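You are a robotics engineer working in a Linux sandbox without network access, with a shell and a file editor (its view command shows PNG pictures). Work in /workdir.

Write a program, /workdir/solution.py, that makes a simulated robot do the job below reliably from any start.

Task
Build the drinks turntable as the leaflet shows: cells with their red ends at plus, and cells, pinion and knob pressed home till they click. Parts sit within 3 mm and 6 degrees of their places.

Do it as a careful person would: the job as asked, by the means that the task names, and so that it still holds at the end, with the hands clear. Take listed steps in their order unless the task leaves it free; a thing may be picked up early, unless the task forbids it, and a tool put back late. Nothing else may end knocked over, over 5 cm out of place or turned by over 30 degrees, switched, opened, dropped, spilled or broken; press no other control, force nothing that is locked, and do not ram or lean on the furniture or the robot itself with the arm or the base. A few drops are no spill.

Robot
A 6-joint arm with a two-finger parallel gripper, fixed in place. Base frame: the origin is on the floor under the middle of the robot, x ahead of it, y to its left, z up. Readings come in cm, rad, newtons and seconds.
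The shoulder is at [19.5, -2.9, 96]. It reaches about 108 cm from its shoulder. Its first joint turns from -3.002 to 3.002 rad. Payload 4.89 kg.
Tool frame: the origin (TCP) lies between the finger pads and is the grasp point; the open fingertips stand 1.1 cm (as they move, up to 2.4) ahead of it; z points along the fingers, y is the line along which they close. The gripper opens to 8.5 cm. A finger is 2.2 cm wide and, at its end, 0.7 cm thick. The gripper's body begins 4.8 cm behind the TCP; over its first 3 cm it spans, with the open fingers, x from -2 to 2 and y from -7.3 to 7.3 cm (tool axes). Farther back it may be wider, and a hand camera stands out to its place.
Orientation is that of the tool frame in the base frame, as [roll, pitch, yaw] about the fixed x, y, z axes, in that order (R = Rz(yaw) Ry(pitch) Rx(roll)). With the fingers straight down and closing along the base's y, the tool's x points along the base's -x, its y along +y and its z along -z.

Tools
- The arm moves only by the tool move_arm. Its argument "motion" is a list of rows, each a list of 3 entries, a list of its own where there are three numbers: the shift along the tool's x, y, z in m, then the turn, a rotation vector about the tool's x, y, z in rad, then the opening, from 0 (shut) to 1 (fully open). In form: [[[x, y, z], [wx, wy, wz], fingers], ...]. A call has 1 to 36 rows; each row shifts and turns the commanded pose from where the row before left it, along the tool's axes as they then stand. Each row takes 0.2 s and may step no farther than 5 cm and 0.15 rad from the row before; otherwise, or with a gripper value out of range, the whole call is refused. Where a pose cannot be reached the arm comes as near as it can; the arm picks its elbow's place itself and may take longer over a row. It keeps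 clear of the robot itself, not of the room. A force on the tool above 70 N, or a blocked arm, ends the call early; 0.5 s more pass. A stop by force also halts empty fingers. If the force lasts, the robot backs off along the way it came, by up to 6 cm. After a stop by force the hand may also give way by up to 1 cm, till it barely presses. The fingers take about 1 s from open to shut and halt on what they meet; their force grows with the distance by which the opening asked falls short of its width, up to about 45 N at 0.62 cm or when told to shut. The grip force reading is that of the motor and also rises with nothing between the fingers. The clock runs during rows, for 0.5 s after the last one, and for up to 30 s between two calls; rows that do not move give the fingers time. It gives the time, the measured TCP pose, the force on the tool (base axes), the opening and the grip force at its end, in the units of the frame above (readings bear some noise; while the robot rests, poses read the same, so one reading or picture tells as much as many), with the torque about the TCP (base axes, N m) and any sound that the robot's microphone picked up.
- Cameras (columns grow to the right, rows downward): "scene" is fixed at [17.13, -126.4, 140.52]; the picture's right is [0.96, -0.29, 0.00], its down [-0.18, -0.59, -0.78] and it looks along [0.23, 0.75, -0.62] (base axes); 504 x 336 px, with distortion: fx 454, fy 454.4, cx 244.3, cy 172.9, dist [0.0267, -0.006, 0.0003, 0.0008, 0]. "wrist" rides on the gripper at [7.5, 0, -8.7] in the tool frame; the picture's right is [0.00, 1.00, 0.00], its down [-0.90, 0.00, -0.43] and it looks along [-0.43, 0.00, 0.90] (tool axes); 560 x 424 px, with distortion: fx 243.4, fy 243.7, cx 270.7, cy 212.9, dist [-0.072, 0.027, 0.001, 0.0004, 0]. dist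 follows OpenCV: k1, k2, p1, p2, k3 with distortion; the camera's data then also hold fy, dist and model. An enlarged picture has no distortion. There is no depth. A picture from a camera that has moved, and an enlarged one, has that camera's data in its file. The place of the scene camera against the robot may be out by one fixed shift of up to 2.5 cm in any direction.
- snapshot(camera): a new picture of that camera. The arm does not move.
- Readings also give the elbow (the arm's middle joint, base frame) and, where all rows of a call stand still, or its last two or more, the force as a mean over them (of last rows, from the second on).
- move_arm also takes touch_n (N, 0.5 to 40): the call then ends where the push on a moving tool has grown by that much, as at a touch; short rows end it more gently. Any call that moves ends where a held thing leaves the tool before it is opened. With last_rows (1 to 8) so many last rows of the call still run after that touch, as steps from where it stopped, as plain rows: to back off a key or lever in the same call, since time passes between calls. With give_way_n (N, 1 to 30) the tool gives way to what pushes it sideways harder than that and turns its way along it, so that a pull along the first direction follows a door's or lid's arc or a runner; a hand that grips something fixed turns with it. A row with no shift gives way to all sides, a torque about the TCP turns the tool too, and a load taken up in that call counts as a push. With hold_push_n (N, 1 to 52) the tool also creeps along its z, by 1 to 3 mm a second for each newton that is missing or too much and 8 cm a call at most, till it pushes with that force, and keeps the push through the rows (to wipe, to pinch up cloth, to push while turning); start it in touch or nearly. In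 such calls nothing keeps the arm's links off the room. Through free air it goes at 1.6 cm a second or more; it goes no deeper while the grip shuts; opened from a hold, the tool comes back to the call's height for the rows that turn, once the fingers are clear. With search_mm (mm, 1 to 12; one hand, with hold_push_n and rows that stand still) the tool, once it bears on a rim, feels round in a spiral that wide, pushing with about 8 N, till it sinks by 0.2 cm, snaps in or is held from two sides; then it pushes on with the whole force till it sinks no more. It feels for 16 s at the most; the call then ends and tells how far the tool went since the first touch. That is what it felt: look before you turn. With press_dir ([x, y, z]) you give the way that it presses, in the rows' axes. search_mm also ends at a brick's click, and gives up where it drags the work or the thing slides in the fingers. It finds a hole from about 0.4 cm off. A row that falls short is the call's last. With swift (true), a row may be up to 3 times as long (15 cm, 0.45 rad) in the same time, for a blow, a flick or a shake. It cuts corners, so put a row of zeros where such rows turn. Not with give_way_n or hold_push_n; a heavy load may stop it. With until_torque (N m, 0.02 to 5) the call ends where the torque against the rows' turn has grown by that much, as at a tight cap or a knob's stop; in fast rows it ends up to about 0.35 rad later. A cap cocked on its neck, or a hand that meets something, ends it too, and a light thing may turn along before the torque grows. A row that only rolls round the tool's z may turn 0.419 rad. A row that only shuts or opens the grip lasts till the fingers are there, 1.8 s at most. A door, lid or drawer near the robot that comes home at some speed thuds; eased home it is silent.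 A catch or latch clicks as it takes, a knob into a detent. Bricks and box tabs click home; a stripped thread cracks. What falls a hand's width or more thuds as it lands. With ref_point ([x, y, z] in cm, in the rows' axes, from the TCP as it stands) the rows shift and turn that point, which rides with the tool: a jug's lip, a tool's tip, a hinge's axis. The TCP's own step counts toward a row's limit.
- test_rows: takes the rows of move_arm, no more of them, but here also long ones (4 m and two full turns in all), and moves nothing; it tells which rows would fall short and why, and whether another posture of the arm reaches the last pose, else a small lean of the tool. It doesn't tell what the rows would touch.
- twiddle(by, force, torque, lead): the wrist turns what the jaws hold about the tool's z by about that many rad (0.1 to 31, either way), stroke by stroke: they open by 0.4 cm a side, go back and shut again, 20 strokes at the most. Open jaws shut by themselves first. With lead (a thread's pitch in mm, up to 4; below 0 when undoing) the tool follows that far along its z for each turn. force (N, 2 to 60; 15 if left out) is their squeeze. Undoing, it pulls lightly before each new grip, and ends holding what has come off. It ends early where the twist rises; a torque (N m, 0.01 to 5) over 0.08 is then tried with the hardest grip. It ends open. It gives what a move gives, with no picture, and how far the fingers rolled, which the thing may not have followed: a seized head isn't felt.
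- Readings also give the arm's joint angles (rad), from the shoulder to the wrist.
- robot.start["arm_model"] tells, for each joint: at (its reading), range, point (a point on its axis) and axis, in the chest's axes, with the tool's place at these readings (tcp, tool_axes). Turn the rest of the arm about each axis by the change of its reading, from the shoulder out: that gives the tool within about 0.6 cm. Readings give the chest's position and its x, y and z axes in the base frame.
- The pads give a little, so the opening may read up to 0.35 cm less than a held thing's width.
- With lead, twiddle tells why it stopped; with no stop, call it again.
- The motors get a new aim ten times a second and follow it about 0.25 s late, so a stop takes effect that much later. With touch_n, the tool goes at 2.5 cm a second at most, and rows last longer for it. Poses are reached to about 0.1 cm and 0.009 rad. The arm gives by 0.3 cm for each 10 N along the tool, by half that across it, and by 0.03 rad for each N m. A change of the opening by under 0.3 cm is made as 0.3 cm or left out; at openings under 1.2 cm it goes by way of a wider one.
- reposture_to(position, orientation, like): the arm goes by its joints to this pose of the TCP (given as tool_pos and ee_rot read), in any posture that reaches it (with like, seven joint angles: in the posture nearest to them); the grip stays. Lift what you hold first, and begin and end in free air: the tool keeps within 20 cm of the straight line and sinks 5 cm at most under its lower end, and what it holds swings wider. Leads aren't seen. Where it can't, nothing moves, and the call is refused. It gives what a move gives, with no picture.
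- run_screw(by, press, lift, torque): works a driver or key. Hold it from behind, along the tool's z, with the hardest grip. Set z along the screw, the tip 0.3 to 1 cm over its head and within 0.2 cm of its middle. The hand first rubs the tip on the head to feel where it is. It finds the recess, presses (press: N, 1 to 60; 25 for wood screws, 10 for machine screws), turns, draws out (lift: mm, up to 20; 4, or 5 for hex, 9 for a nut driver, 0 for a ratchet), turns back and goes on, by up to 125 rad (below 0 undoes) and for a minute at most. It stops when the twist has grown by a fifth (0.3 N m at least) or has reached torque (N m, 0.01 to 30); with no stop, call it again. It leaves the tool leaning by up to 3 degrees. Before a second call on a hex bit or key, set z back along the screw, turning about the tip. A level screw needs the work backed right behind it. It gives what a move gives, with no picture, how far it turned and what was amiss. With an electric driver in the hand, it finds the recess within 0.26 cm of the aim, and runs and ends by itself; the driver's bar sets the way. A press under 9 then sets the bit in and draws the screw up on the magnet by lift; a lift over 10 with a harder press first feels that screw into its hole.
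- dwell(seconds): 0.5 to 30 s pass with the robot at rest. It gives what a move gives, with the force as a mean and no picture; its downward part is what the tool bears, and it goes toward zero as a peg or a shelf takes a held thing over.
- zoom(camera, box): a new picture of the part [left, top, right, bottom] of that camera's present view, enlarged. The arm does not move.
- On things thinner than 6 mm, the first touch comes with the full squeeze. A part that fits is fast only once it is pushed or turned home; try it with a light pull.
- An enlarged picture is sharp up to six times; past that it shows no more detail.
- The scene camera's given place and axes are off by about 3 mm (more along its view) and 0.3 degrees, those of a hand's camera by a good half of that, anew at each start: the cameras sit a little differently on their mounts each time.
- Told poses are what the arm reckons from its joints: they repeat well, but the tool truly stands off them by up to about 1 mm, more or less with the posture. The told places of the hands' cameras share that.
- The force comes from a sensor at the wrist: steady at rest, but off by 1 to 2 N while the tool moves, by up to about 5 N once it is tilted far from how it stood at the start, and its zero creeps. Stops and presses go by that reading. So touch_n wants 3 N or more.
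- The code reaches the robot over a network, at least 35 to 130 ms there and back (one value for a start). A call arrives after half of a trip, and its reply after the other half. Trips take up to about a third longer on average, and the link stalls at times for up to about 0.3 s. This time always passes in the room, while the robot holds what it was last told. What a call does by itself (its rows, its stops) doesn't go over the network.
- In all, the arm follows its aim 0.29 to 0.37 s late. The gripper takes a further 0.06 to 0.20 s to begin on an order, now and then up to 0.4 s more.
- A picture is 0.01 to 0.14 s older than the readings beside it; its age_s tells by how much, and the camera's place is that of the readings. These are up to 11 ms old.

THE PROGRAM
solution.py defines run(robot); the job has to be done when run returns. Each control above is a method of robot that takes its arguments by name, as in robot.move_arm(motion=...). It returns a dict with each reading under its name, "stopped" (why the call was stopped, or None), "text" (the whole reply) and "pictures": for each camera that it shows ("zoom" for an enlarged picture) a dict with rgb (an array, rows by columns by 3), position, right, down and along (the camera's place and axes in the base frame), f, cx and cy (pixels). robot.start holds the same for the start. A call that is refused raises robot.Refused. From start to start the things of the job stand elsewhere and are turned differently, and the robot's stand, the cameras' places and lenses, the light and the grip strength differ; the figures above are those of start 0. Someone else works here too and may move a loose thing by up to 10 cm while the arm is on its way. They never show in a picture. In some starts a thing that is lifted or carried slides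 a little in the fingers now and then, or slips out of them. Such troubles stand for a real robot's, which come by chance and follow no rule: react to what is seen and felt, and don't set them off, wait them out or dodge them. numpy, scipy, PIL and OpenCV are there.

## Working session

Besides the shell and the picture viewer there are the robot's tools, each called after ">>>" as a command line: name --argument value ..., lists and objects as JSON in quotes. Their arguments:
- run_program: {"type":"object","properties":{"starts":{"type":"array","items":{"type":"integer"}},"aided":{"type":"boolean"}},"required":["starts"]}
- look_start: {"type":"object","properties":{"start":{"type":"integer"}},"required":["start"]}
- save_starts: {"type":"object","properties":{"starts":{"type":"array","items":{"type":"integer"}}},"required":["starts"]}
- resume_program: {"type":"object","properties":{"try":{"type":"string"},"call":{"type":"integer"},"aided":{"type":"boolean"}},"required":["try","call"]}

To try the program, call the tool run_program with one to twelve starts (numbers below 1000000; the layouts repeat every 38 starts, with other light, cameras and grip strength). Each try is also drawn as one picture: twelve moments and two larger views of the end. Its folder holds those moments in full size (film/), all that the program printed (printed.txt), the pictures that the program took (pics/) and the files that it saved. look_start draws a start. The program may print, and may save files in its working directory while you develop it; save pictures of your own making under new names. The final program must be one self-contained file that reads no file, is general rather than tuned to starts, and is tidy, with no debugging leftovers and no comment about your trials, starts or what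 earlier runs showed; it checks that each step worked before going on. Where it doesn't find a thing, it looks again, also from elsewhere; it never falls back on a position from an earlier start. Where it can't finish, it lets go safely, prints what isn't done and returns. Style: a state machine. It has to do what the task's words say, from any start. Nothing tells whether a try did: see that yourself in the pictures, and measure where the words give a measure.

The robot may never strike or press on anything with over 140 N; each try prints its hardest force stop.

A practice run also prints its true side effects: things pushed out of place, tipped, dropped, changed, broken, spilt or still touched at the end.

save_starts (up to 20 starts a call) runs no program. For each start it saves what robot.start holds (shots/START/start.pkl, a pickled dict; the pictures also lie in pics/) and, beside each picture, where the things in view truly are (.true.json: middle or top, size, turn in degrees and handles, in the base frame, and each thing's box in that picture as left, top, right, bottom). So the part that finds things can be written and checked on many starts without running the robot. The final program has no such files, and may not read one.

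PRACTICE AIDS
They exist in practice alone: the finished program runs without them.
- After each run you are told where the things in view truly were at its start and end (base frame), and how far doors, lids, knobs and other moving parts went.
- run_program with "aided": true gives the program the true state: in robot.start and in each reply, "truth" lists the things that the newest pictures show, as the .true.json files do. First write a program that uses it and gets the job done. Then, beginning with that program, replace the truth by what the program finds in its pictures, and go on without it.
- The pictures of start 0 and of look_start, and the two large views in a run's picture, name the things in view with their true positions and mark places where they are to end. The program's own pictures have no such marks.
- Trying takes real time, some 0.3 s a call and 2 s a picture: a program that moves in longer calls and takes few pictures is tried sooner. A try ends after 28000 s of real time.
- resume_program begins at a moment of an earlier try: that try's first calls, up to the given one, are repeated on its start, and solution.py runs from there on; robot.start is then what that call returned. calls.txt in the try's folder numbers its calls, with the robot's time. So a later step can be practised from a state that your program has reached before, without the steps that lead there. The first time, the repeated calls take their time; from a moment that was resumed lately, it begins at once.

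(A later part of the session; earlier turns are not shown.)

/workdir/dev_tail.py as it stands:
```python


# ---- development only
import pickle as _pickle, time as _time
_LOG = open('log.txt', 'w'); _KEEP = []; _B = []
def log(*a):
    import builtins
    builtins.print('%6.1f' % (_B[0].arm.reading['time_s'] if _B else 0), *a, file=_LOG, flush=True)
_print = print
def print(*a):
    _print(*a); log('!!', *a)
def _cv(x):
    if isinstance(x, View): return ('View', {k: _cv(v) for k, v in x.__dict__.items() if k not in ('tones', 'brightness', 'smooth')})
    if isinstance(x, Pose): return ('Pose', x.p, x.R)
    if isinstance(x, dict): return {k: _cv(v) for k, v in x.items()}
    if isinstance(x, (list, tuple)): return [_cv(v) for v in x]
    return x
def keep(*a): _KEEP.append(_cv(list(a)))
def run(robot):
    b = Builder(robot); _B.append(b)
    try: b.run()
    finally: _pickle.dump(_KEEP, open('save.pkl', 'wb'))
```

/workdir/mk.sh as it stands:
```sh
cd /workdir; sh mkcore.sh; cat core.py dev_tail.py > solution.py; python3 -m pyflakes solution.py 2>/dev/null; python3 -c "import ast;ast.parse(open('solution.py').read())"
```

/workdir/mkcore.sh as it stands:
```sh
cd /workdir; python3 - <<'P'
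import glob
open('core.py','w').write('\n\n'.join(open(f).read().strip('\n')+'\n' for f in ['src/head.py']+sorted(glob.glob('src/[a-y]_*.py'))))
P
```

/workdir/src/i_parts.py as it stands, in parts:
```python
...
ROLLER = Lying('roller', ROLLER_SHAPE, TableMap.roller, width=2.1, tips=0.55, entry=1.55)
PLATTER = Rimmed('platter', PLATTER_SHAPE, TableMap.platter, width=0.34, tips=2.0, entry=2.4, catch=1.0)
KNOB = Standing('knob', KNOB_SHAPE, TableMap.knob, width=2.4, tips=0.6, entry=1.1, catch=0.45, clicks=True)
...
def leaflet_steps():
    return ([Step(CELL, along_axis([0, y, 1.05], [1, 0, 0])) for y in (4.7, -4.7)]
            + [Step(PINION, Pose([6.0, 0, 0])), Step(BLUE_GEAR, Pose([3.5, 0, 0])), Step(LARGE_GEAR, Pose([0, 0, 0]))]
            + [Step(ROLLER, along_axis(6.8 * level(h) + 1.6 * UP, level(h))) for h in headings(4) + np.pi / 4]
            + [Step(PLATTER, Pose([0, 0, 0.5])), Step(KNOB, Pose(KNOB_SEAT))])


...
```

```bash
cd /workdir; sed -n 1,300p src/j_builder.py
```

```text
# ---------------------------------------------------------------- the job

USUAL_TABLE_HEIGHT = 74.0
SEARCH_RADIUS = 46.0
CARRY_HEIGHT = 6.0
GOOD_FIT = 0.55
FEELING_FORCE = 6.0
FIRM_FORCE = 14.0
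GRIPPED_FORCE = 25.0
PRESSING_FORCE = 55.0
SEAT_TOLERANCE = 0.25
TILT_TOLERANCE = np.radians(5)
MOST_SETBACKS = 8


class State(enum.Enum):
    FIND_BASE = enum.auto()
    CALIBRATE = enum.auto()
    SURVEY = enum.auto()
    FIND_PART = enum.auto()
    GRASP = enum.auto()
    CARRY = enum.auto()
    INSERT = enum.auto()
    CHECK = enum.auto()
    PRESS = enum.auto()
    RECOVER = enum.auto()
    SET_DOWN = enum.auto()
    FINISH = enum.auto()
    DONE = enum.auto()


class Builder:
    """The state machine. Each state is a method that returns the next state or raises a Setback."""

    def __init__(self, robot):
        self.robot = robot
        self.arm = Arm(robot)
        self.kinematics = self.arm.kinematics
        self.eyes = Eyes(robot, self.arm)
        self.steps = leaflet_steps()
        self.calibrated = False
        self.base = None
        self.slopes = None
        self.fixtures = np.zeros((0, 4))
        self.loose = []
        self.target = None
        self.target_view = None
        self.held = None
        self.picked_at = None

    def run(self):
        state = State.FIND_BASE
        while state is not State.DONE:
            try:
                state = getattr(self, state.name.lower())()
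            except (Setback, self.robot.Refused) as trouble:
                print(f'{self.kind.name}, {state.name.lower().replace("_", " ")}: {trouble}')
                self.step.setbacks += 1
                hopeless = state is State.FINISH or self.step.setbacks > MOST_SETBACKS + 3
                state = State.DONE if hopeless else State.RECOVER
        missing = [step.kind.name for step in self.steps if step.seen is None]
        print('Not fitted: ' + ', '.join(missing) if missing else 'The turntable is built.')

    # ------------------------------------------------------------ what is known

    @property
    def step(self):
        return next((step for step in self.steps if step.seen is None), self.steps[-1])

    @property
    def kind(self):
        return self.step.kind

    @property
    def seat(self):
        return self.base @ self.step.seat

    @property
    def table(self):
        return USUAL_TABLE_HEIGHT if self.base is None else self.base.p[2] - DECK_HEIGHT

    def things(self):
        """All that the hand should keep clear of, but for the part that it is after."""
        things = [self.fixtures]
        if self.base is not None:
            things.append(with_margin(self.base(base_points()), 0))
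        things += [with_margin((self.base @ step.seat)(step.kind.shape.points), 0)
                   for step in self.steps if step.seen is not None]
        things += [with_margin(spot.pose(spot.kind.shape.points), 0.15)
                   for spot in self.loose if spot.score > 0.55 and spot is not self.target]
        return np.vstack(things)

    def on_base(self, point, margin=0.0):
        x, y, _ = self.base.inverse()(point)
        on_tab = abs(x) < TAB_HALF_WIDTH + margin and -TAB_END - margin < y < 0
        return on_tab or np.hypot(x, y) < DECK_RADIUS + margin

    # ------------------------------------------------------------ moving and looking

    def travel(self, goal):
        """Goes up, across and down to the goal, as high as it takes to keep clear."""
        arm, things = self.arm, self.things()
        load = self.held and (self.kind.shape, self.held)
        opening = arm.opening if load else max(arm.opening, arm.width)
        hang = tip_reach(opening)
        if load:
            hang = max(hang, self.held(self.kind.shape.points)[:, 2].max())
        lowest = max(arm.aim.p[2], goal.p[2], self.table + CARRY_HEIGHT + hang)
        for z in lowest + np.arange(0, 30, 1.5):
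            way = self.kinematics.line(arm.aim.at_height(z), goal.at_height(z), 3)
            if all(clearance(things, pose, opening, load) > 0.8 for pose in way):
                break
        arm.move(arm.aim.at_height(z), goal.at_height(z), goal, step=self.kind.pace if load else 4)

    def look_from(self, target, distance, swivel=0.0, slant=0.0, aside=FREE_SIGHT):
        """Brings the camera to see the target, from the asked side or the nearest one with room."""
        things = self.things()
        if self.held is None:
            self.arm.width = FULL_OPENING
        for farther, round_by in itertools.product((0, 5, 10, 20), (0, 0.7, -0.7, 1.4, -1.4)):
            pose = self.eyes.viewpoint(target, distance + farther, swivel + round_by, slant, aside)
            if self.kinematics.can_reach(pose) and clearance(things, pose, FULL_OPENING) > 1.5:
                return self.travel(pose)
        raise Setback('there is no room to look from')

    def sight_marks(self, swivel=0.0, slant=0.0):
        """Looks at the deck and renews the base's pose. Gives the view, or None without the marks."""
        self.look_from(self.base.p, 23, swivel, slant)
        view = self.eyes.enlarged(self.base.p, 7.8)
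        fit = fit_marks(view, self.base)
        if fit.support < 0.6 or fit.count < 50:
            return None
        self.base = fit.pose
        return view

    def sight_tab(self):
        """Renews the base's pose from its tab. Tells whether it was seen."""
        tab = self.base(KNOB_SEAT)
        self.look_from(tab, 24, aside=0.05)
        fit = fit_tab(self.eyes.enlarged(tab, 4.5), self.base)
        if fit.support > 0.6:
            self.base = fit.pose
        return fit.support > 0.6

    def sight_base(self):
        may_be_covered = self.kind in (PLATTER, KNOB)
        return bool(self.kind is not KNOB and self.sight_marks()) or (may_be_covered and self.sight_tab())

    def base_guesses(self):
        """Places to look for the base: where it was, where the scene camera sees it, then all round."""
        if self.base is not None:
            yield self.base.p
        origin = self.kinematics.origin * [1, 1, 0] + (self.table + DECK_HEIGHT) * UP
        centres = grid(origin, 110, 1.0).reshape(-1, 3)
        centres = centres[np.abs(np.linalg.norm(centres - origin, axis=1) - 70) < 35]
        scene = View(self.robot.snapshot(camera='scene')['pictures']['scene'])
        yield from (pose.p for pose in base_candidates(scene, centres, 1.0)[:3])
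        middle = heading_of(np.array(self.robot.start['tool_pos']) - origin)
        for offset in (0, 0.3, 0.6, 0.9, 1.2, 0.45, -0.3, -0.6, -0.9, -1.2):
            yield origin + 75 * level(middle + offset)

    def update_loose(self, views, centre, half):
        """Renews the loose parts known in a square of the table, or of the deck, from pictures of it."""
        maps = [TableMap(view, centre, half, self.slopes) for view in views]
        wanted = {step.kind for step in self.steps if step.seen is None}
        on_deck = centre[2] > self.table + 1

        def in_sight(spot):
            i, j = np.round((spot.pose.p - centre + half)[:2] / MAP_STEP).astype(int)
            border = spot.kind.shape.size / MAP_STEP
            if not border < min(i, j) <= max(i, j) < len(maps[0].seen) - border:
                return False
            return self.on_base(spot.pose.p) == on_deck and any(m.seen[i, j] for m in maps)

        def fitted(spot):
            return any(flat_distance(self.base(step.seat.p), spot.pose.p) < step.kind.shape.size * 0.8
                       for step in self.steps if step.seen is not None and step.kind is spot.kind)

        found = loose_parts(maps, [kind for kind in KINDS if kind in wanted])
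        self.loose = ([spot for spot in self.loose if not in_sight(spot)]
                      + [spot for spot in found if in_sight(spot) and not fitted(spot)])

    def candidates(self):
        def merit(spot):
            return spot.score - 0.03 * max(0.0, flat_distance(spot.pose.p, self.base.p) - 34)

        return sorted((spot for spot in self.loose if spot.kind is self.kind and merit(spot) > 0.2),
                      key=merit, reverse=True)

    def identify(self, spot):
        """Looks closely at a spot. Gives the fit of the wanted part there, or None."""
        kind, shape = self.kind, self.kind.shape
        ground = spot.pose.at_height(self.base.p[2] if self.on_base(spot.pose.p) else self.table).p
        view = self.eyes.enlarged(spot.pose(shape.middle), shape.size + 1.3)
        guesses = [pose for pose in kind.guesses(ground) if kind.right_way_round(view, pose)]
        fits = []
        for pose in slide_outline(view, shape.plain_outline, guesses, 1.0)[:3] if guesses else []:
            spin = [UP] if isinstance(kind, Lying) else []
            fits.append(fit_shape([view], shape, pose, freedoms(np.eye(3), spin), 0.25))
        fit = max(fits, key=lambda fit: fit.support, default=None)
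        log('identify', kind.name, spot.pose.p.round(1), round(spot.score, 2), fit and (fit.pose.p.round(2), round(fit.support, 2), fit.count))
        keep('identify', kind.name, view, fit and fit.pose)
        if fit is None or fit.support < GOOD_FIT or not kind.right_way_round(view, fit.pose):
            return None
        self.target_view = view
        return fit

    def measure_in_hand(self):
        """Renews the part's pose in the fingers, in which it may have slid."""
        shape = self.kind.shape
        expected = self.arm.pose @ self.held
        view = self.eyes.whole() if self.kind is PLATTER else self.eyes.enlarged(expected(shape.middle), shape.size + 0.6)
        expected = view.tool @ self.held
        x, y, z = view.tool.R.T
        if self.kind is PLATTER:
            fit = fit_shape([view], shape, expected, freedoms(np.eye(3), [x, y]), 0.8)
        else:
            fit = fit_shape([view], shape, expected, freedoms(np.eye(3)), 0.15)
            tilted = fit_shape([view], shape, fit.pose, freedoms(np.eye(3), [y]), 0.1)
            fit = tilted if tilted.support > fit.support + 0.1 else fit
        if fit.support < 0.65:
            pads = view.tool([0, 0, tip_reach(self.kind.width) - 0.5])
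            guesses = [expected.turned(pitch * y, pads).shifted(slide * z)
                       for pitch in (0, 0.15, -0.15, 0.3, -0.3) for slide in (0, 0.3, 0.6, -0.3)]
            free = freedoms(np.eye(3), [x, y] if self.kind is PLATTER else [y])
            fit = max([fit] + [fit_shape([view], shape, pose, free, 0.25) for pose in guesses],
                      key=lambda fit: fit.support)
        was, self.held = self.held, view.tool.inverse() @ fit.pose
        log('in hand', self.held.p.round(3), self.held.axis.round(3), 'was', was.p.round(3), round(fit.support, 2), fit.count)
        keep('hand', self.kind.name, view, fit.pose, view.tool @ was)
        if fit.support < 0.45:
            self.held = was
            raise Setback('the part does not show in the fingers as it should')

    def confirm_base(self):
        """With the part over its seat, sharpens the base's pose. Tells whether it is where it was."""
        if self.kind is PLATTER:
            return True
        if self.kind is KNOB:
            shaft = self.base @ Pose(KNOB_SEAT)
            view = self.eyes.enlarged(shaft.p + 0.5 * UP, 2.0)
            pose = slide_outline(view, KNOB_SHAFT_SHAPE.outline, [shaft], 0.3)[0]
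            fit = fit_shape([view], KNOB_SHAFT_SHAPE, pose, SHIFTING, 0.1)
            shift = fit.pose.p - shaft.p
        else:
            view = self.eyes.enlarged(self.seat.p, 8.0)
            reach = 0.25 * view.scale_at(self.seat.p)
            fit = fit_outline([view], lambda *_: marks_outline(), self.base, SHIFTING, [reach, reach / 2, 3, 2], 1.5)
            shift = fit.pose.p - self.base.p
        log('confirm', shift.round(3), round(fit.support, 2), fit.count)
        keep('confirm', self.kind.name, view, fit.pose)
        if fit.support > GOOD_FIT:
            self.base = self.base.shifted(shift)
        return fit.support > GOOD_FIT or fit.count == 0

    def seated_pose(self, step, views):
        """The pose, in the base's frame, in which views show a step's part in its seat, or None."""
        seat, shape = self.base @ step.seat, step.kind.shape
        fit = fit_shape(views, shape, seat, freedoms(np.eye(3), across(seat.axis)), 0.25)
        miss = np.linalg.norm(fit.pose(shape.middle) - seat(shape.middle))
        tilt = angle_between(fit.pose.axis, seat.axis)
        log('seated', step.kind.name, self.base.inverse()(fit.pose.p).round(2), 'miss %.2f tilt %.1f' % (miss, np.degrees(tilt)), round(fit.support, 2), fit.count)
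        keep('seated', step.kind.name, views, fit.pose, seat)
        good = fit.support > GOOD_FIT and miss < SEAT_TOLERANCE + (step.kind is PLATTER) and tilt < TILT_TOLERANCE
        return self.base.inverse() @ fit.pose if good and step.kind.right_way_round(views[0], fit.pose) else None

    # ------------------------------------------------------------ choosing a grasp

    def strain(self, things, tool, opening, height):
        """How awkward a tool pose is that the hand comes down to from a height; inf if it won't do."""
        if not self.kinematics.can_reach(tool) or not self.kinematics.can_reach(tool.shifted(height * UP), 0.6):
            return np.inf
        room = clearance(things, tool, opening)
        roll = abs(self.kinematics.solve(tool)[2])
        lean = angle_between(tool.axis, -UP)
        return np.inf if room < 0 else 2 * max(0.0, 1 - room / 0.6) ** 2 + 6 * lean + 0.03 * roll ** 2

    def best_place(self, things, held, start):
        """The least awkward tool pose (strain, pose) that seats a part held so, coming from start."""
        kind, heading = self.kind, self.kinematics.split(start)[1]
        return min(((self.strain(things, place, kind.width + 0.8, kind.entry + 1)
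                     + 0.2 / kind.pace * abs(self.kinematics.split(place)[1] - heading), place)
                    for place in kind.places(held, self.seat)), key=lambda item: item[0])

    def best_grasp(self, part):
        """The tool pose and opening with which the part can be both taken and seated most easily."""
        kind, things = self.kind, self.things()
        options = sorted(((self.strain(things, grasp, kind.width + gap, 0) + (gap < 1) * 0.3, grasp, kind.width + gap)
                          for grasp in kind.grasps(part) for gap in ((1.0,) if kind is PLATTER else (1.3, 0.7))),
                         key=lambda item: item[0])
        best = (np.inf, None, None)
        for strain, grasp, opening in options:
            if strain >= best[0] - 0.1:
                break
            strain += self.best_place(things, kind.held_by(grasp, part), grasp)[0]
            best = min(best, (strain, grasp, opening), key=lambda item: item[0])
        if best[1] is None:
            raise Setback('there is no room or reach to take the part and seat it')
        log('grasp', round(best[0], 2), best[1].p.round(1), best[1].axis.round(2), best[2])
        return best[1:]
```

```bash
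cd /workdir; sed -n 300,560p src/j_builder.py
```

```text
        return best[1:]

    # ------------------------------------------------------------ pushing

    def push_down(self, floor, limit):
        """Lowers the tool in small steps, giving way to side forces, till it pushes with limit(gap).

        floor: the tool's height with the part home. Returns the gap that is left to it.
        """
        arm, zero = self.arm, self.arm.force
        for _ in range(60):
            gap, push = arm.pose.p[2] - floor, arm.force - zero
            if abs(push).max() > 2: log('   gap %.2f' % gap, push.round(1), arm.clicks)
            if push[2] > limit(gap) or gap < -0.35:
                break
            side = np.sign(push[:2]) * np.maximum(np.abs(push[:2]) - 1, 0)
            arm.nudge(np.r_[np.clip(0.012 * side, -0.06, 0.06), -0.18 if push[2] < FIRM_FORCE else -0.25])
        arm.nudge((arm.pose.p[2] - arm.aim.p[2]) * UP * (push[2] > 3))
        return gap

    def let_go(self):
        self.arm.set_fingers(max(self.kind.width + 0.8, 1.3))
        self.held = None
        self.arm.rise(3)

    # ------------------------------------------------------------ the states

    def find_base(self):
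        for guess in self.base_guesses():
            self.look_from(guess, 40)
            view = self.eyes.whole()
            for rough in base_candidates(view, grid(guess, 16, 0.4).reshape(-1, 3), 0.4)[:2]:
                fit = fit_outline([view], base_silhouette, rough, SLIDING, [6, 4, 2, 2])
                if fit.support < 0.4:
                    continue
                known, self.base = self.base, fit.pose
                if self.sight_base():
                    return State.CHECK if self.calibrated else State.CALIBRATE
                self.base = known
        raise Setback('the base is nowhere to be seen')

    def calibrate(self):
        sightings = []
        for swivel, slant in ((0, 0), (0, 0.5), (2.1, 0), (-2.1, 0), (0, -0.25)):
            view = self.sight_marks(swivel, slant)
            if view is None:
                raise Setback('the base\'s marks do not show')
            sightings.append((view, self.base))
        self.base, miss = self.eyes.calibrate(sightings)
        log('calibrated', self.base.p.round(2), np.degrees(self.base.heading).round(1), self.eyes.seat.p.round(2), round(miss, 2))
        if miss > 1.0:
            raise Setback('the views of the base do not agree')
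        self.calibrated = True
        return State.SURVEY

    def survey(self):
        centre = self.base.p - DECK_HEIGHT * UP
        inward = self.kinematics.towards_robot(centre) + 0.6 * self.step.setbacks
        ahead, aside = level(inward), level(inward + np.pi / 2)
        views, raised = [], []
        for along in (-15, 2, 19):
            trio = []
            for shift in (0 * ahead, 5 * aside, 5 * ahead):
                self.look_from(centre + along * ahead + shift, 45, aside=0.25)
                trio.append(self.eyes.whole())
            raised.append(raised_points(trio[0], trio[1:], self.table))
            views += trio[:2]
        raised = np.vstack(raised)
        raised = raised[np.hypot(*(raised - centre)[:, :2].T) > DECK_RADIUS + 1]
        self.slopes = find_slopes(raised, self.table)
        self.fixtures = with_margin(np.vstack([raised[raised[:, 2] > self.table + 5]]
                                              + [slope.points() for slope in self.slopes]), 0.8)
        self.update_loose(views, centre, SEARCH_RADIUS + 4 * self.step.setbacks)
        log('survey', [(s.frame.p.round(0), s.low.round(0), s.high.round(0)) for s in self.slopes], [(s.kind.name, round(s.score, 2)) for s in self.loose if s.score > 0.45])
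        keep('survey', '', views, raised)
        return State.FIND_PART

    def find_part(self):
        shape = self.kind.shape
        for _ in range(6):
            if not self.candidates():
                break
            self.target = self.candidates()[0]
            aimed = self.target.pose(shape.middle)
            self.look_from(aimed, max(21, 3.1 * shape.radius), aside=0.1)
            ground = self.base.p[2] if self.on_base(aimed) else self.table
            self.update_loose([self.eyes.whole()], np.r_[aimed[:2], ground], shape.size + 13)
            near = [spot for spot in self.candidates() if flat_distance(spot.pose.p, aimed) < 2]
            if near:
                self.target = near[0]
                fit = self.identify(self.target)
                if fit:
                    self.target.pose = fit.pose
                    return State.GRASP
                self.loose.remove(self.target)
        raise Setback('the part is not where it was looked for')

    def grasp(self):
        arm, kind, shape, rough = self.arm, self.kind, self.kind.shape, self.target.pose
        grasp, arm.width = self.best_grasp(rough)
        self.travel(grasp.shifted(3 * UP))
        view = self.eyes.whole() if kind is PLATTER else self.eyes.enlarged(rough(shape.middle), shape.size + 0.8)
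        turns = across(rough.axis) if isinstance(kind, Lying) else []
        last = fit_shape([view], shape, rough, freedoms(np.eye(3)[:2], turns), 0.35)
        fit = fit_shape([self.target_view, view], shape, rough.towards(last.pose, 0.5), freedoms(np.eye(3), turns), 0.3)
        log('hover', last.pose.p.round(2), round(last.support, 2), fit.pose.p.round(2), fit.pose.axis.round(3), round(fit.support, 2))
        keep('hover', kind.name, [self.target_view, view], fit.pose)
        if fit.support < GOOD_FIT or last.support < 0.35:
            raise Setback('the part no longer lies where it was seen')
        part = self.target.pose = fit.pose
        grasp = grasp.turned(swing(rough.axis, part.axis), rough.p).shifted(part.p - rough.p)
        arm.close_in(grasp, 2.9, 2.0)
        on_floor = kind is PLATTER
        touched = arm.feel_down(arm.pose.p[2] - grasp.p[2] + 0.5 * on_floor)
        short = arm.pose.p[2] - grasp.p[2]
        log('down', touched, (arm.pose.p - grasp.p).round(2))
        if touched and short > 0.3:
            raise Setback('the fingers met something on their way down')
        if touched and not on_floor:
            arm.nudge(0.12 * UP)
        arm.set_fingers(0)
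        log('grip', arm.opening, arm.reading['grip_force'])
        if not kind.holds(arm.opening):
            raise Setback(f'the fingers shut to {arm.opening:.1f} cm')
        self.held, self.picked_at = kind.held_by(arm.pose, part), arm.pose
        self.loose.remove(self.target)
        arm.rise(1.5, step=0.3)
        return State.CARRY

    def carry(self):
        kind = self.kind
        if kind is PLATTER:
            self.measure_in_hand()
        strain, place = self.best_place(self.things(), self.held, self.arm.aim)
        if np.isinf(strain):
            raise Setback('there is no room or reach to seat the part as it is held')
        self.travel(place.shifted((kind.entry + (2.4 if kind is KNOB else 1.0)) * UP))
        if not self.confirm_base():
            return State.CARRY if self.sight_base() and self.tally() else State.SET_DOWN
        return State.INSERT

    def tally(self):
        self.step.setbacks += 1
        return self.step.setbacks < MOST_SETBACKS

    def insert(self):
        arm, step, kind = self.arm, self.step, self.kind
        self.measure_in_hand()
        place = kind.aligned(arm.aim.R, self.held, self.seat)
        mate = self.steps[self.steps.index(step) - 1]
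        if kind.shape.teeth and mate.kind.shape.teeth:
            spin = meshing_turn(kind.shape, place @ self.held, mate.kind.shape, self.base @ mate.seen)
            place = place.turned(spin * UP, self.seat.p)
        arm.move(place.shifted((kind.entry + 0.9) * UP), step=1)
        arm.close_in(place, kind.entry + 0.75, kind.entry + 0.15)
        log('entry', (arm.pose.p - place.p).round(2), place.axis.round(2))
        clicks = arm.clicks

        def limit(gap):
            if gap > kind.catch or not kind.clicks:
                return FEELING_FORCE
            return FIRM_FORCE if arm.clicks > clicks else GRIPPED_FORCE

        gap = self.push_down(place.p[2], limit)
        step.clicked = arm.clicks > clicks
        log('inserted', round(gap, 2), step.clicked)
        if gap > kind.catch:
            raise Setback(f'the part stops {gap:.1f} cm above its seat')
        self.let_go()
        return State.PRESS if kind.clicks and not step.clicked else State.CHECK

    def press(self):
        """Presses the part home with the shut fingertips."""
        arm, kind, seat = self.arm, self.kind, self.seat
        top = seat.p + UP * (kind.shape.radius if isinstance(kind, Lying) else kind.shape.top)
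        tool = Pose(top - arm.aim.axis * tip_reach(0), arm.aim.R)
        tool = self.kinematics.leaned(tool, top, 1.0)
        arm.move(tool.shifted(2.5 * UP))
        arm.set_fingers(0)
        arm.close_in(tool, 2.0, kind.catch + 0.3)
        clicks = arm.clicks
        gap = self.push_down(tool.p[2], lambda _: FIRM_FORCE if arm.clicks > clicks else PRESSING_FORCE)
        self.step.clicked = arm.clicks > clicks or abs(gap) < 0.2
        log('pressed', round(gap, 2), arm.clicks > clicks)
        arm.rise(3)
        return State.CHECK

    def check(self):
        """Looks whether the part at hand sits in its seat; before the platter, whether all others do."""
        step = self.step
        if not self.sight_base():
            return State.FIND_BASE if self.tally() else State.FINISH
        last_open = self.steps[(self.steps.index(step) + 1) % len(self.steps)].kind is PLATTER
        checked = [other for other in self.steps if other is step or last_open and other.seen is not None]
        centre = np.mean([self.base(other.seat(other.kind.shape.middle)) for other in checked], axis=0)
        views = {other: [] for other in checked}
        for slant in (0, 0.4):
            self.look_from(centre, max(23, 3.2 * step.kind.shape.radius), slant=slant, aside=0.1)
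            for other in checked:
                shape = other.kind.shape
                views[other].append(self.eyes.enlarged(self.base(other.seat(shape.middle)), shape.size + 0.6))
        for other in checked:
            other.seen = self.seated_pose(other, views[other])
        if step.seen is not None and step.kind.clicks and not step.clicked:
            step.seen = None
            return State.PRESS if self.tally() else State.FINISH
        if all(other.seen is not None for other in self.steps):
            return State.FINISH
        if any(other.seen is None for other in checked):
            self.step.clicked = False
            self.look_from(self.base.p, 30, aside=0.1)
            view = self.eyes.whole()
            self.update_loose([view], self.base.p, 18)
            self.update_loose([view], self.base.p - DECK_HEIGHT * UP, 24)
            if not self.tally():
                return State.FINISH
        return State.FIND_PART if self.candidates() else State.SURVEY

    def recover(self):
        arm = self.arm
        if self.held is not None and not self.kind.holds(arm.opening):
            self.held = None
        if self.held is None:
            arm.set_fingers(max(arm.opening, self.kind.width + 0.8))
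        arm.rise(2)
        if self.held is not None:
            return State.SET_DOWN if self.step.setbacks % 3 == 0 or self.step.setbacks > MOST_SETBACKS else State.CARRY
        if self.step.setbacks > MOST_SETBACKS:
            return State.FINISH
        if not self.calibrated:
            return State.FIND_BASE
        return State.SURVEY if self.slopes is None else State.CHECK

    def set_down(self):
        """Puts the held part back where it was taken from, to begin again."""
        self.travel(self.picked_at.shifted(1.5 * UP))
        self.arm.feel_down(2.0, touch=5)
        self.loose.append(Spot(self.kind, self.arm.pose @ self.held, 1.0))
        self.let_go()
        return State.FINISH if self.step.setbacks > MOST_SETBACKS else State.CHECK

    def finish(self):
        self.arm.width = FULL_OPENING
        self.arm.move(self.arm.aim.at_height(max(self.arm.aim.p[2], self.table + 25)))
        return State.DONE


def run(robot):
    Builder(robot).run()
```

```bash
cd /workdir; ls runs/019_start0 runs/019_start0/film | head -40; ls start0/pics; ls tmp | head -80
```

```text
runs/019_start0:
calls.txt
film
film.png
log.txt
pics
printed.txt
save.pkl
solution.py

runs/019_start0/film:
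00_0s.png
01_25s.png
02_66s.png
03_94s.png
04_137s.png
05_171s.png
06_243s.png
07_304s.png
08_415s.png
09_513s.png
10_669s.png
11_724s.png
000_scene.json
000_scene.png
000_wrist.json
000_wrist.png
b0.png
b1.png
b2.png
b3.png
c.png
leaf.png
m.png
n.png
p0.png
p1.png
t1.py
t2.py
t3.py
t4.py
```

View /workdir/runs/019_start0/film.png

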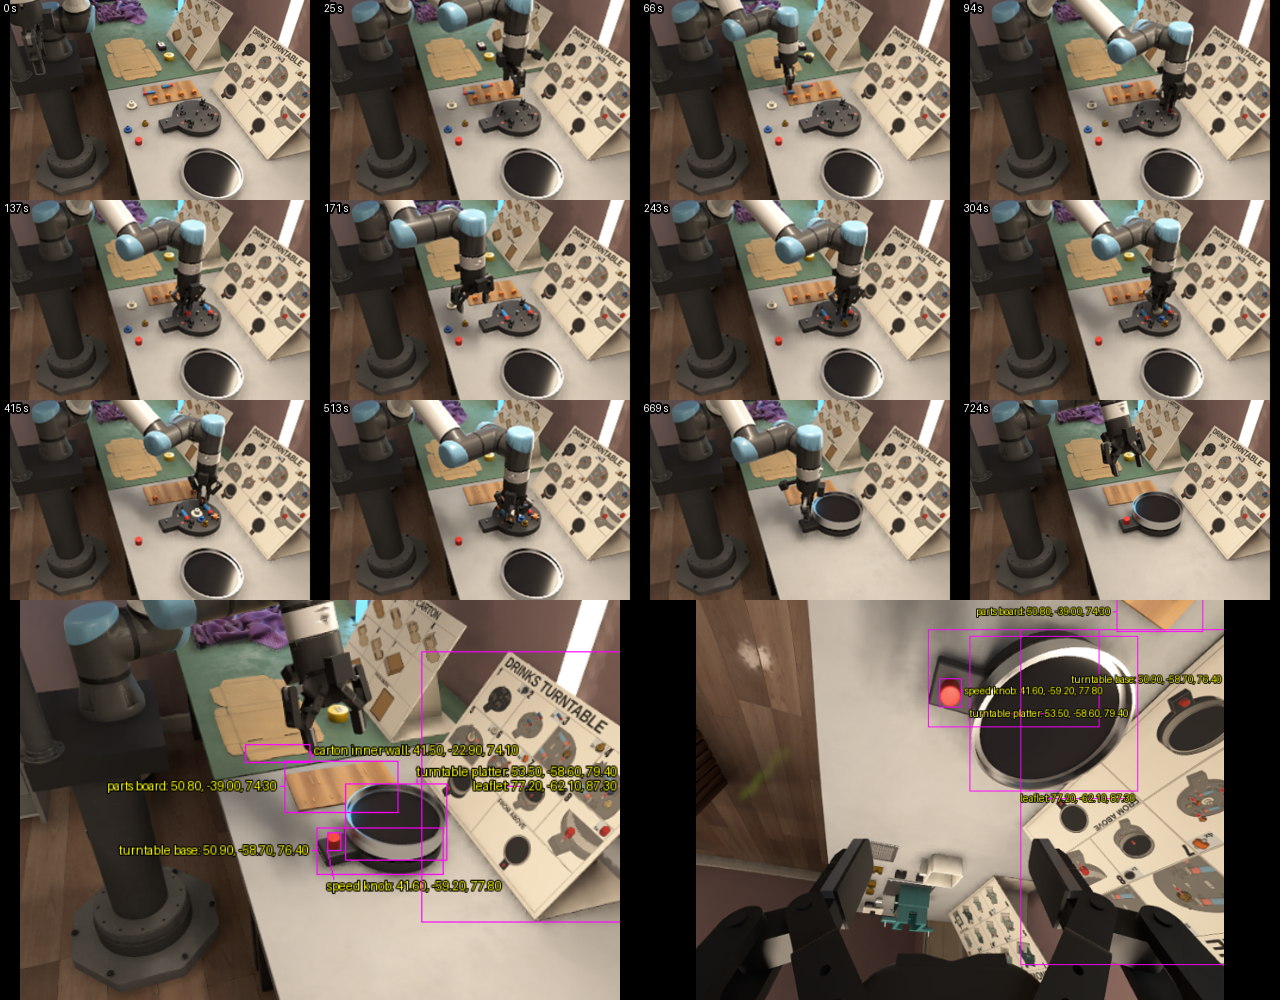

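View /workdir/tmp/leaf.png

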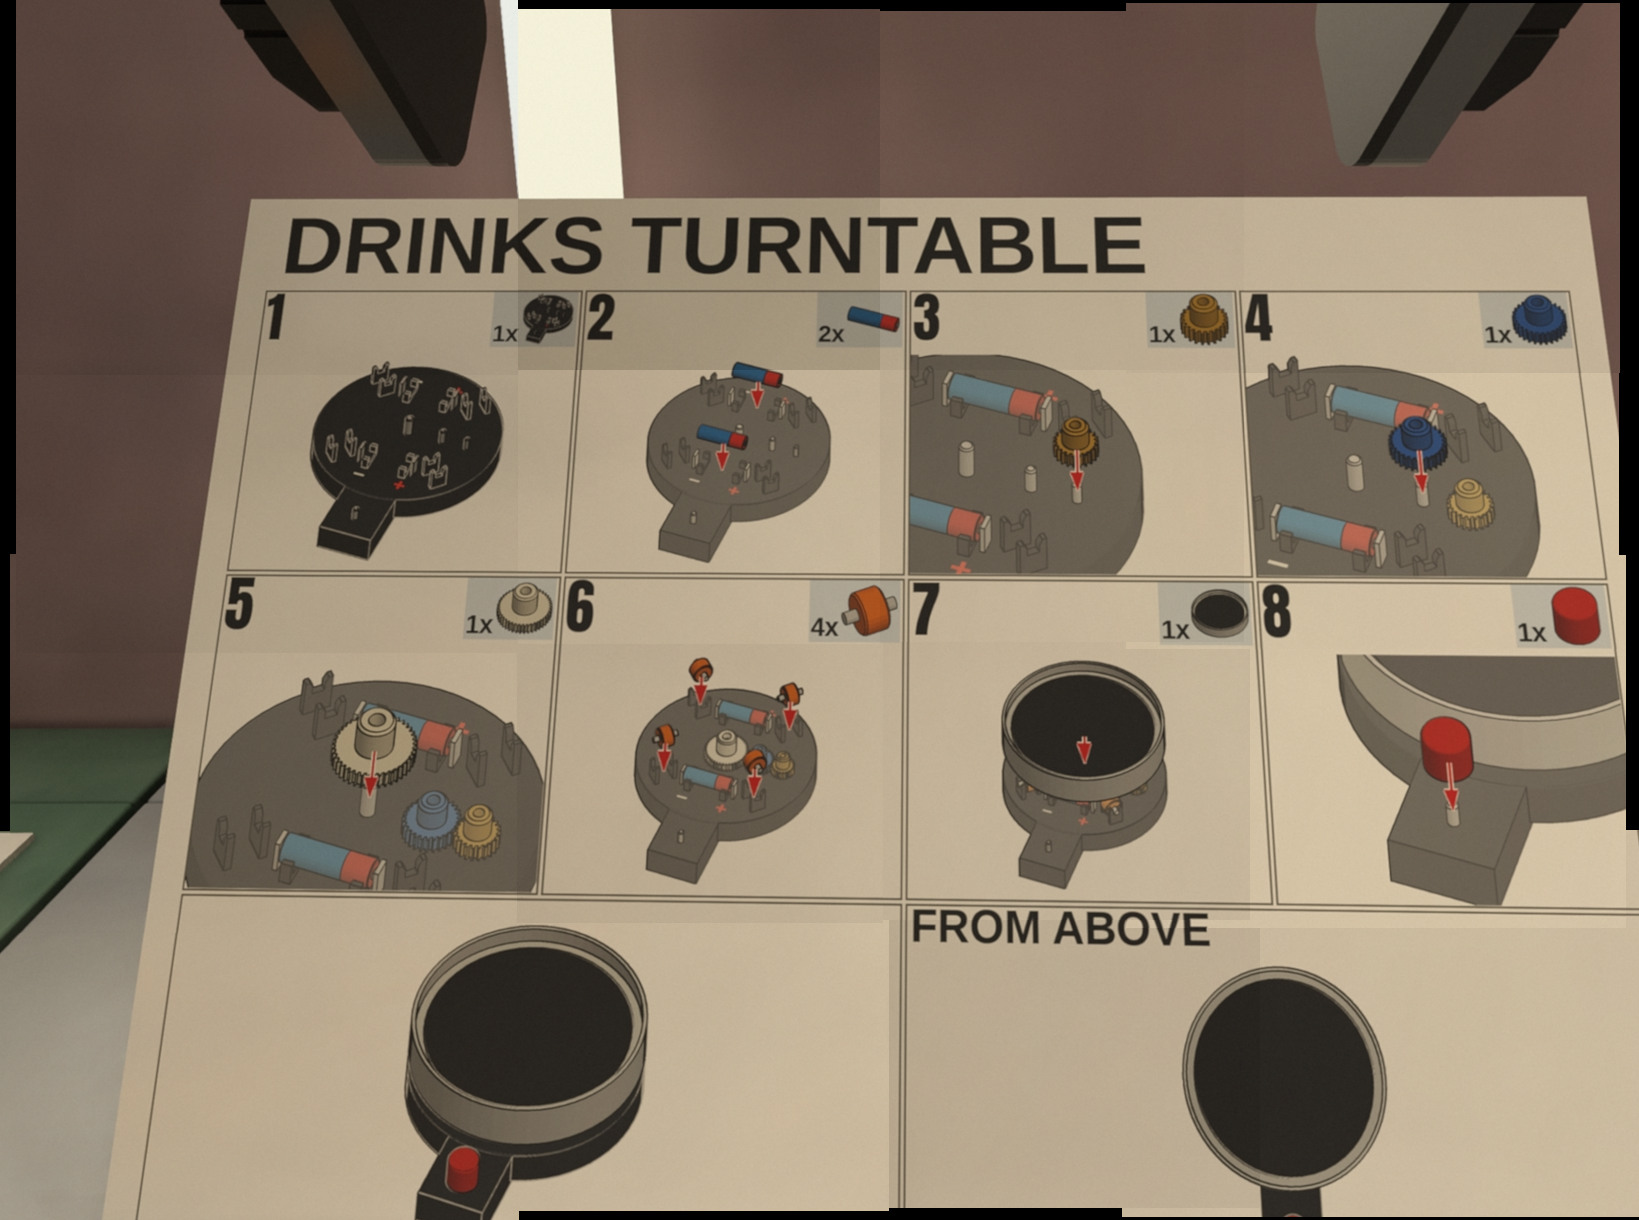

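```bash
cd /workdir; cat mont.py; cat runs/019_start0/printed.txt; tail -5 runs/019_start0/calls.txt; du -sh runs/019_start0 runs; df -h . | tail -1; nproc
```

```text
import pickle,sys,cv2,numpy as np
def mont(ims,cols,path,size=(560,424),labels=None):
    ims=[cv2.resize(np.ascontiguousarray(i),size,interpolation=cv2.INTER_AREA) for i in ims]
    if labels:
        for i,l in zip(ims,labels): cv2.putText(i,str(l),(4,14),0,0.5,(255,255,0),1,cv2.LINE_AA)
    while len(ims)%cols: ims.append(np.zeros_like(ims[0]))
    cv2.imwrite(path,np.vstack([np.hstack(ims[i:i+cols]) for i in range(0,len(ims),cols)])[:,:,::-1])
if __name__=='__main__':
    S=pickle.load(open(sys.argv[1],'rb')); K=[k for k,v in S.items() if isinstance(v,tuple) and (len(sys.argv)<3 or any(a in k for a in sys.argv[2:]))]
    mont([S[k][1]['rgb'] for k in K],3,'tmp/m.png',(448,340),labels=K)
platter, find part: the part is not where it was looked for
platter, find part: the part is not where it was looked for
The turntable is built.
557 720.1 s move_arm
558 720.2 s zoom
559 722.6 s move_arm
560 722.6 s zoom
561 724.2 s move_arm
106M	runs/019_start0
644M	runs
/dev/vda        252G  2.2G   79G   3% /
2
```

```bash
cd /workdir; sed -i 's/Step(PLATTER, Pose(\[0, 0, 0.5\]))/Step(PLATTER, Pose([0, 0, 1.0]))/; s/tips=2.0, entry=2.4, catch=1.0)/tips=2.0, entry=1.8, catch=0.35)/' src/i_parts.py; sed -i 's/miss < SEAT_TOLERANCE + (step.kind is PLATTER) and/miss < SEAT_TOLERANCE and/' src/j_builder.py; sh mk.sh; grep -n "PLATTER = \|Step(PLATTER" solution.py
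```

```text
1287:PLATTER = Rimmed('platter', PLATTER_SHAPE, TableMap.platter, width=0.34, tips=2.0, entry=1.8, catch=0.35)
1307:            + [Step(PLATTER, Pose([0, 0, 1.0])), Step(KNOB, Pose(KNOB_SEAT))])
```

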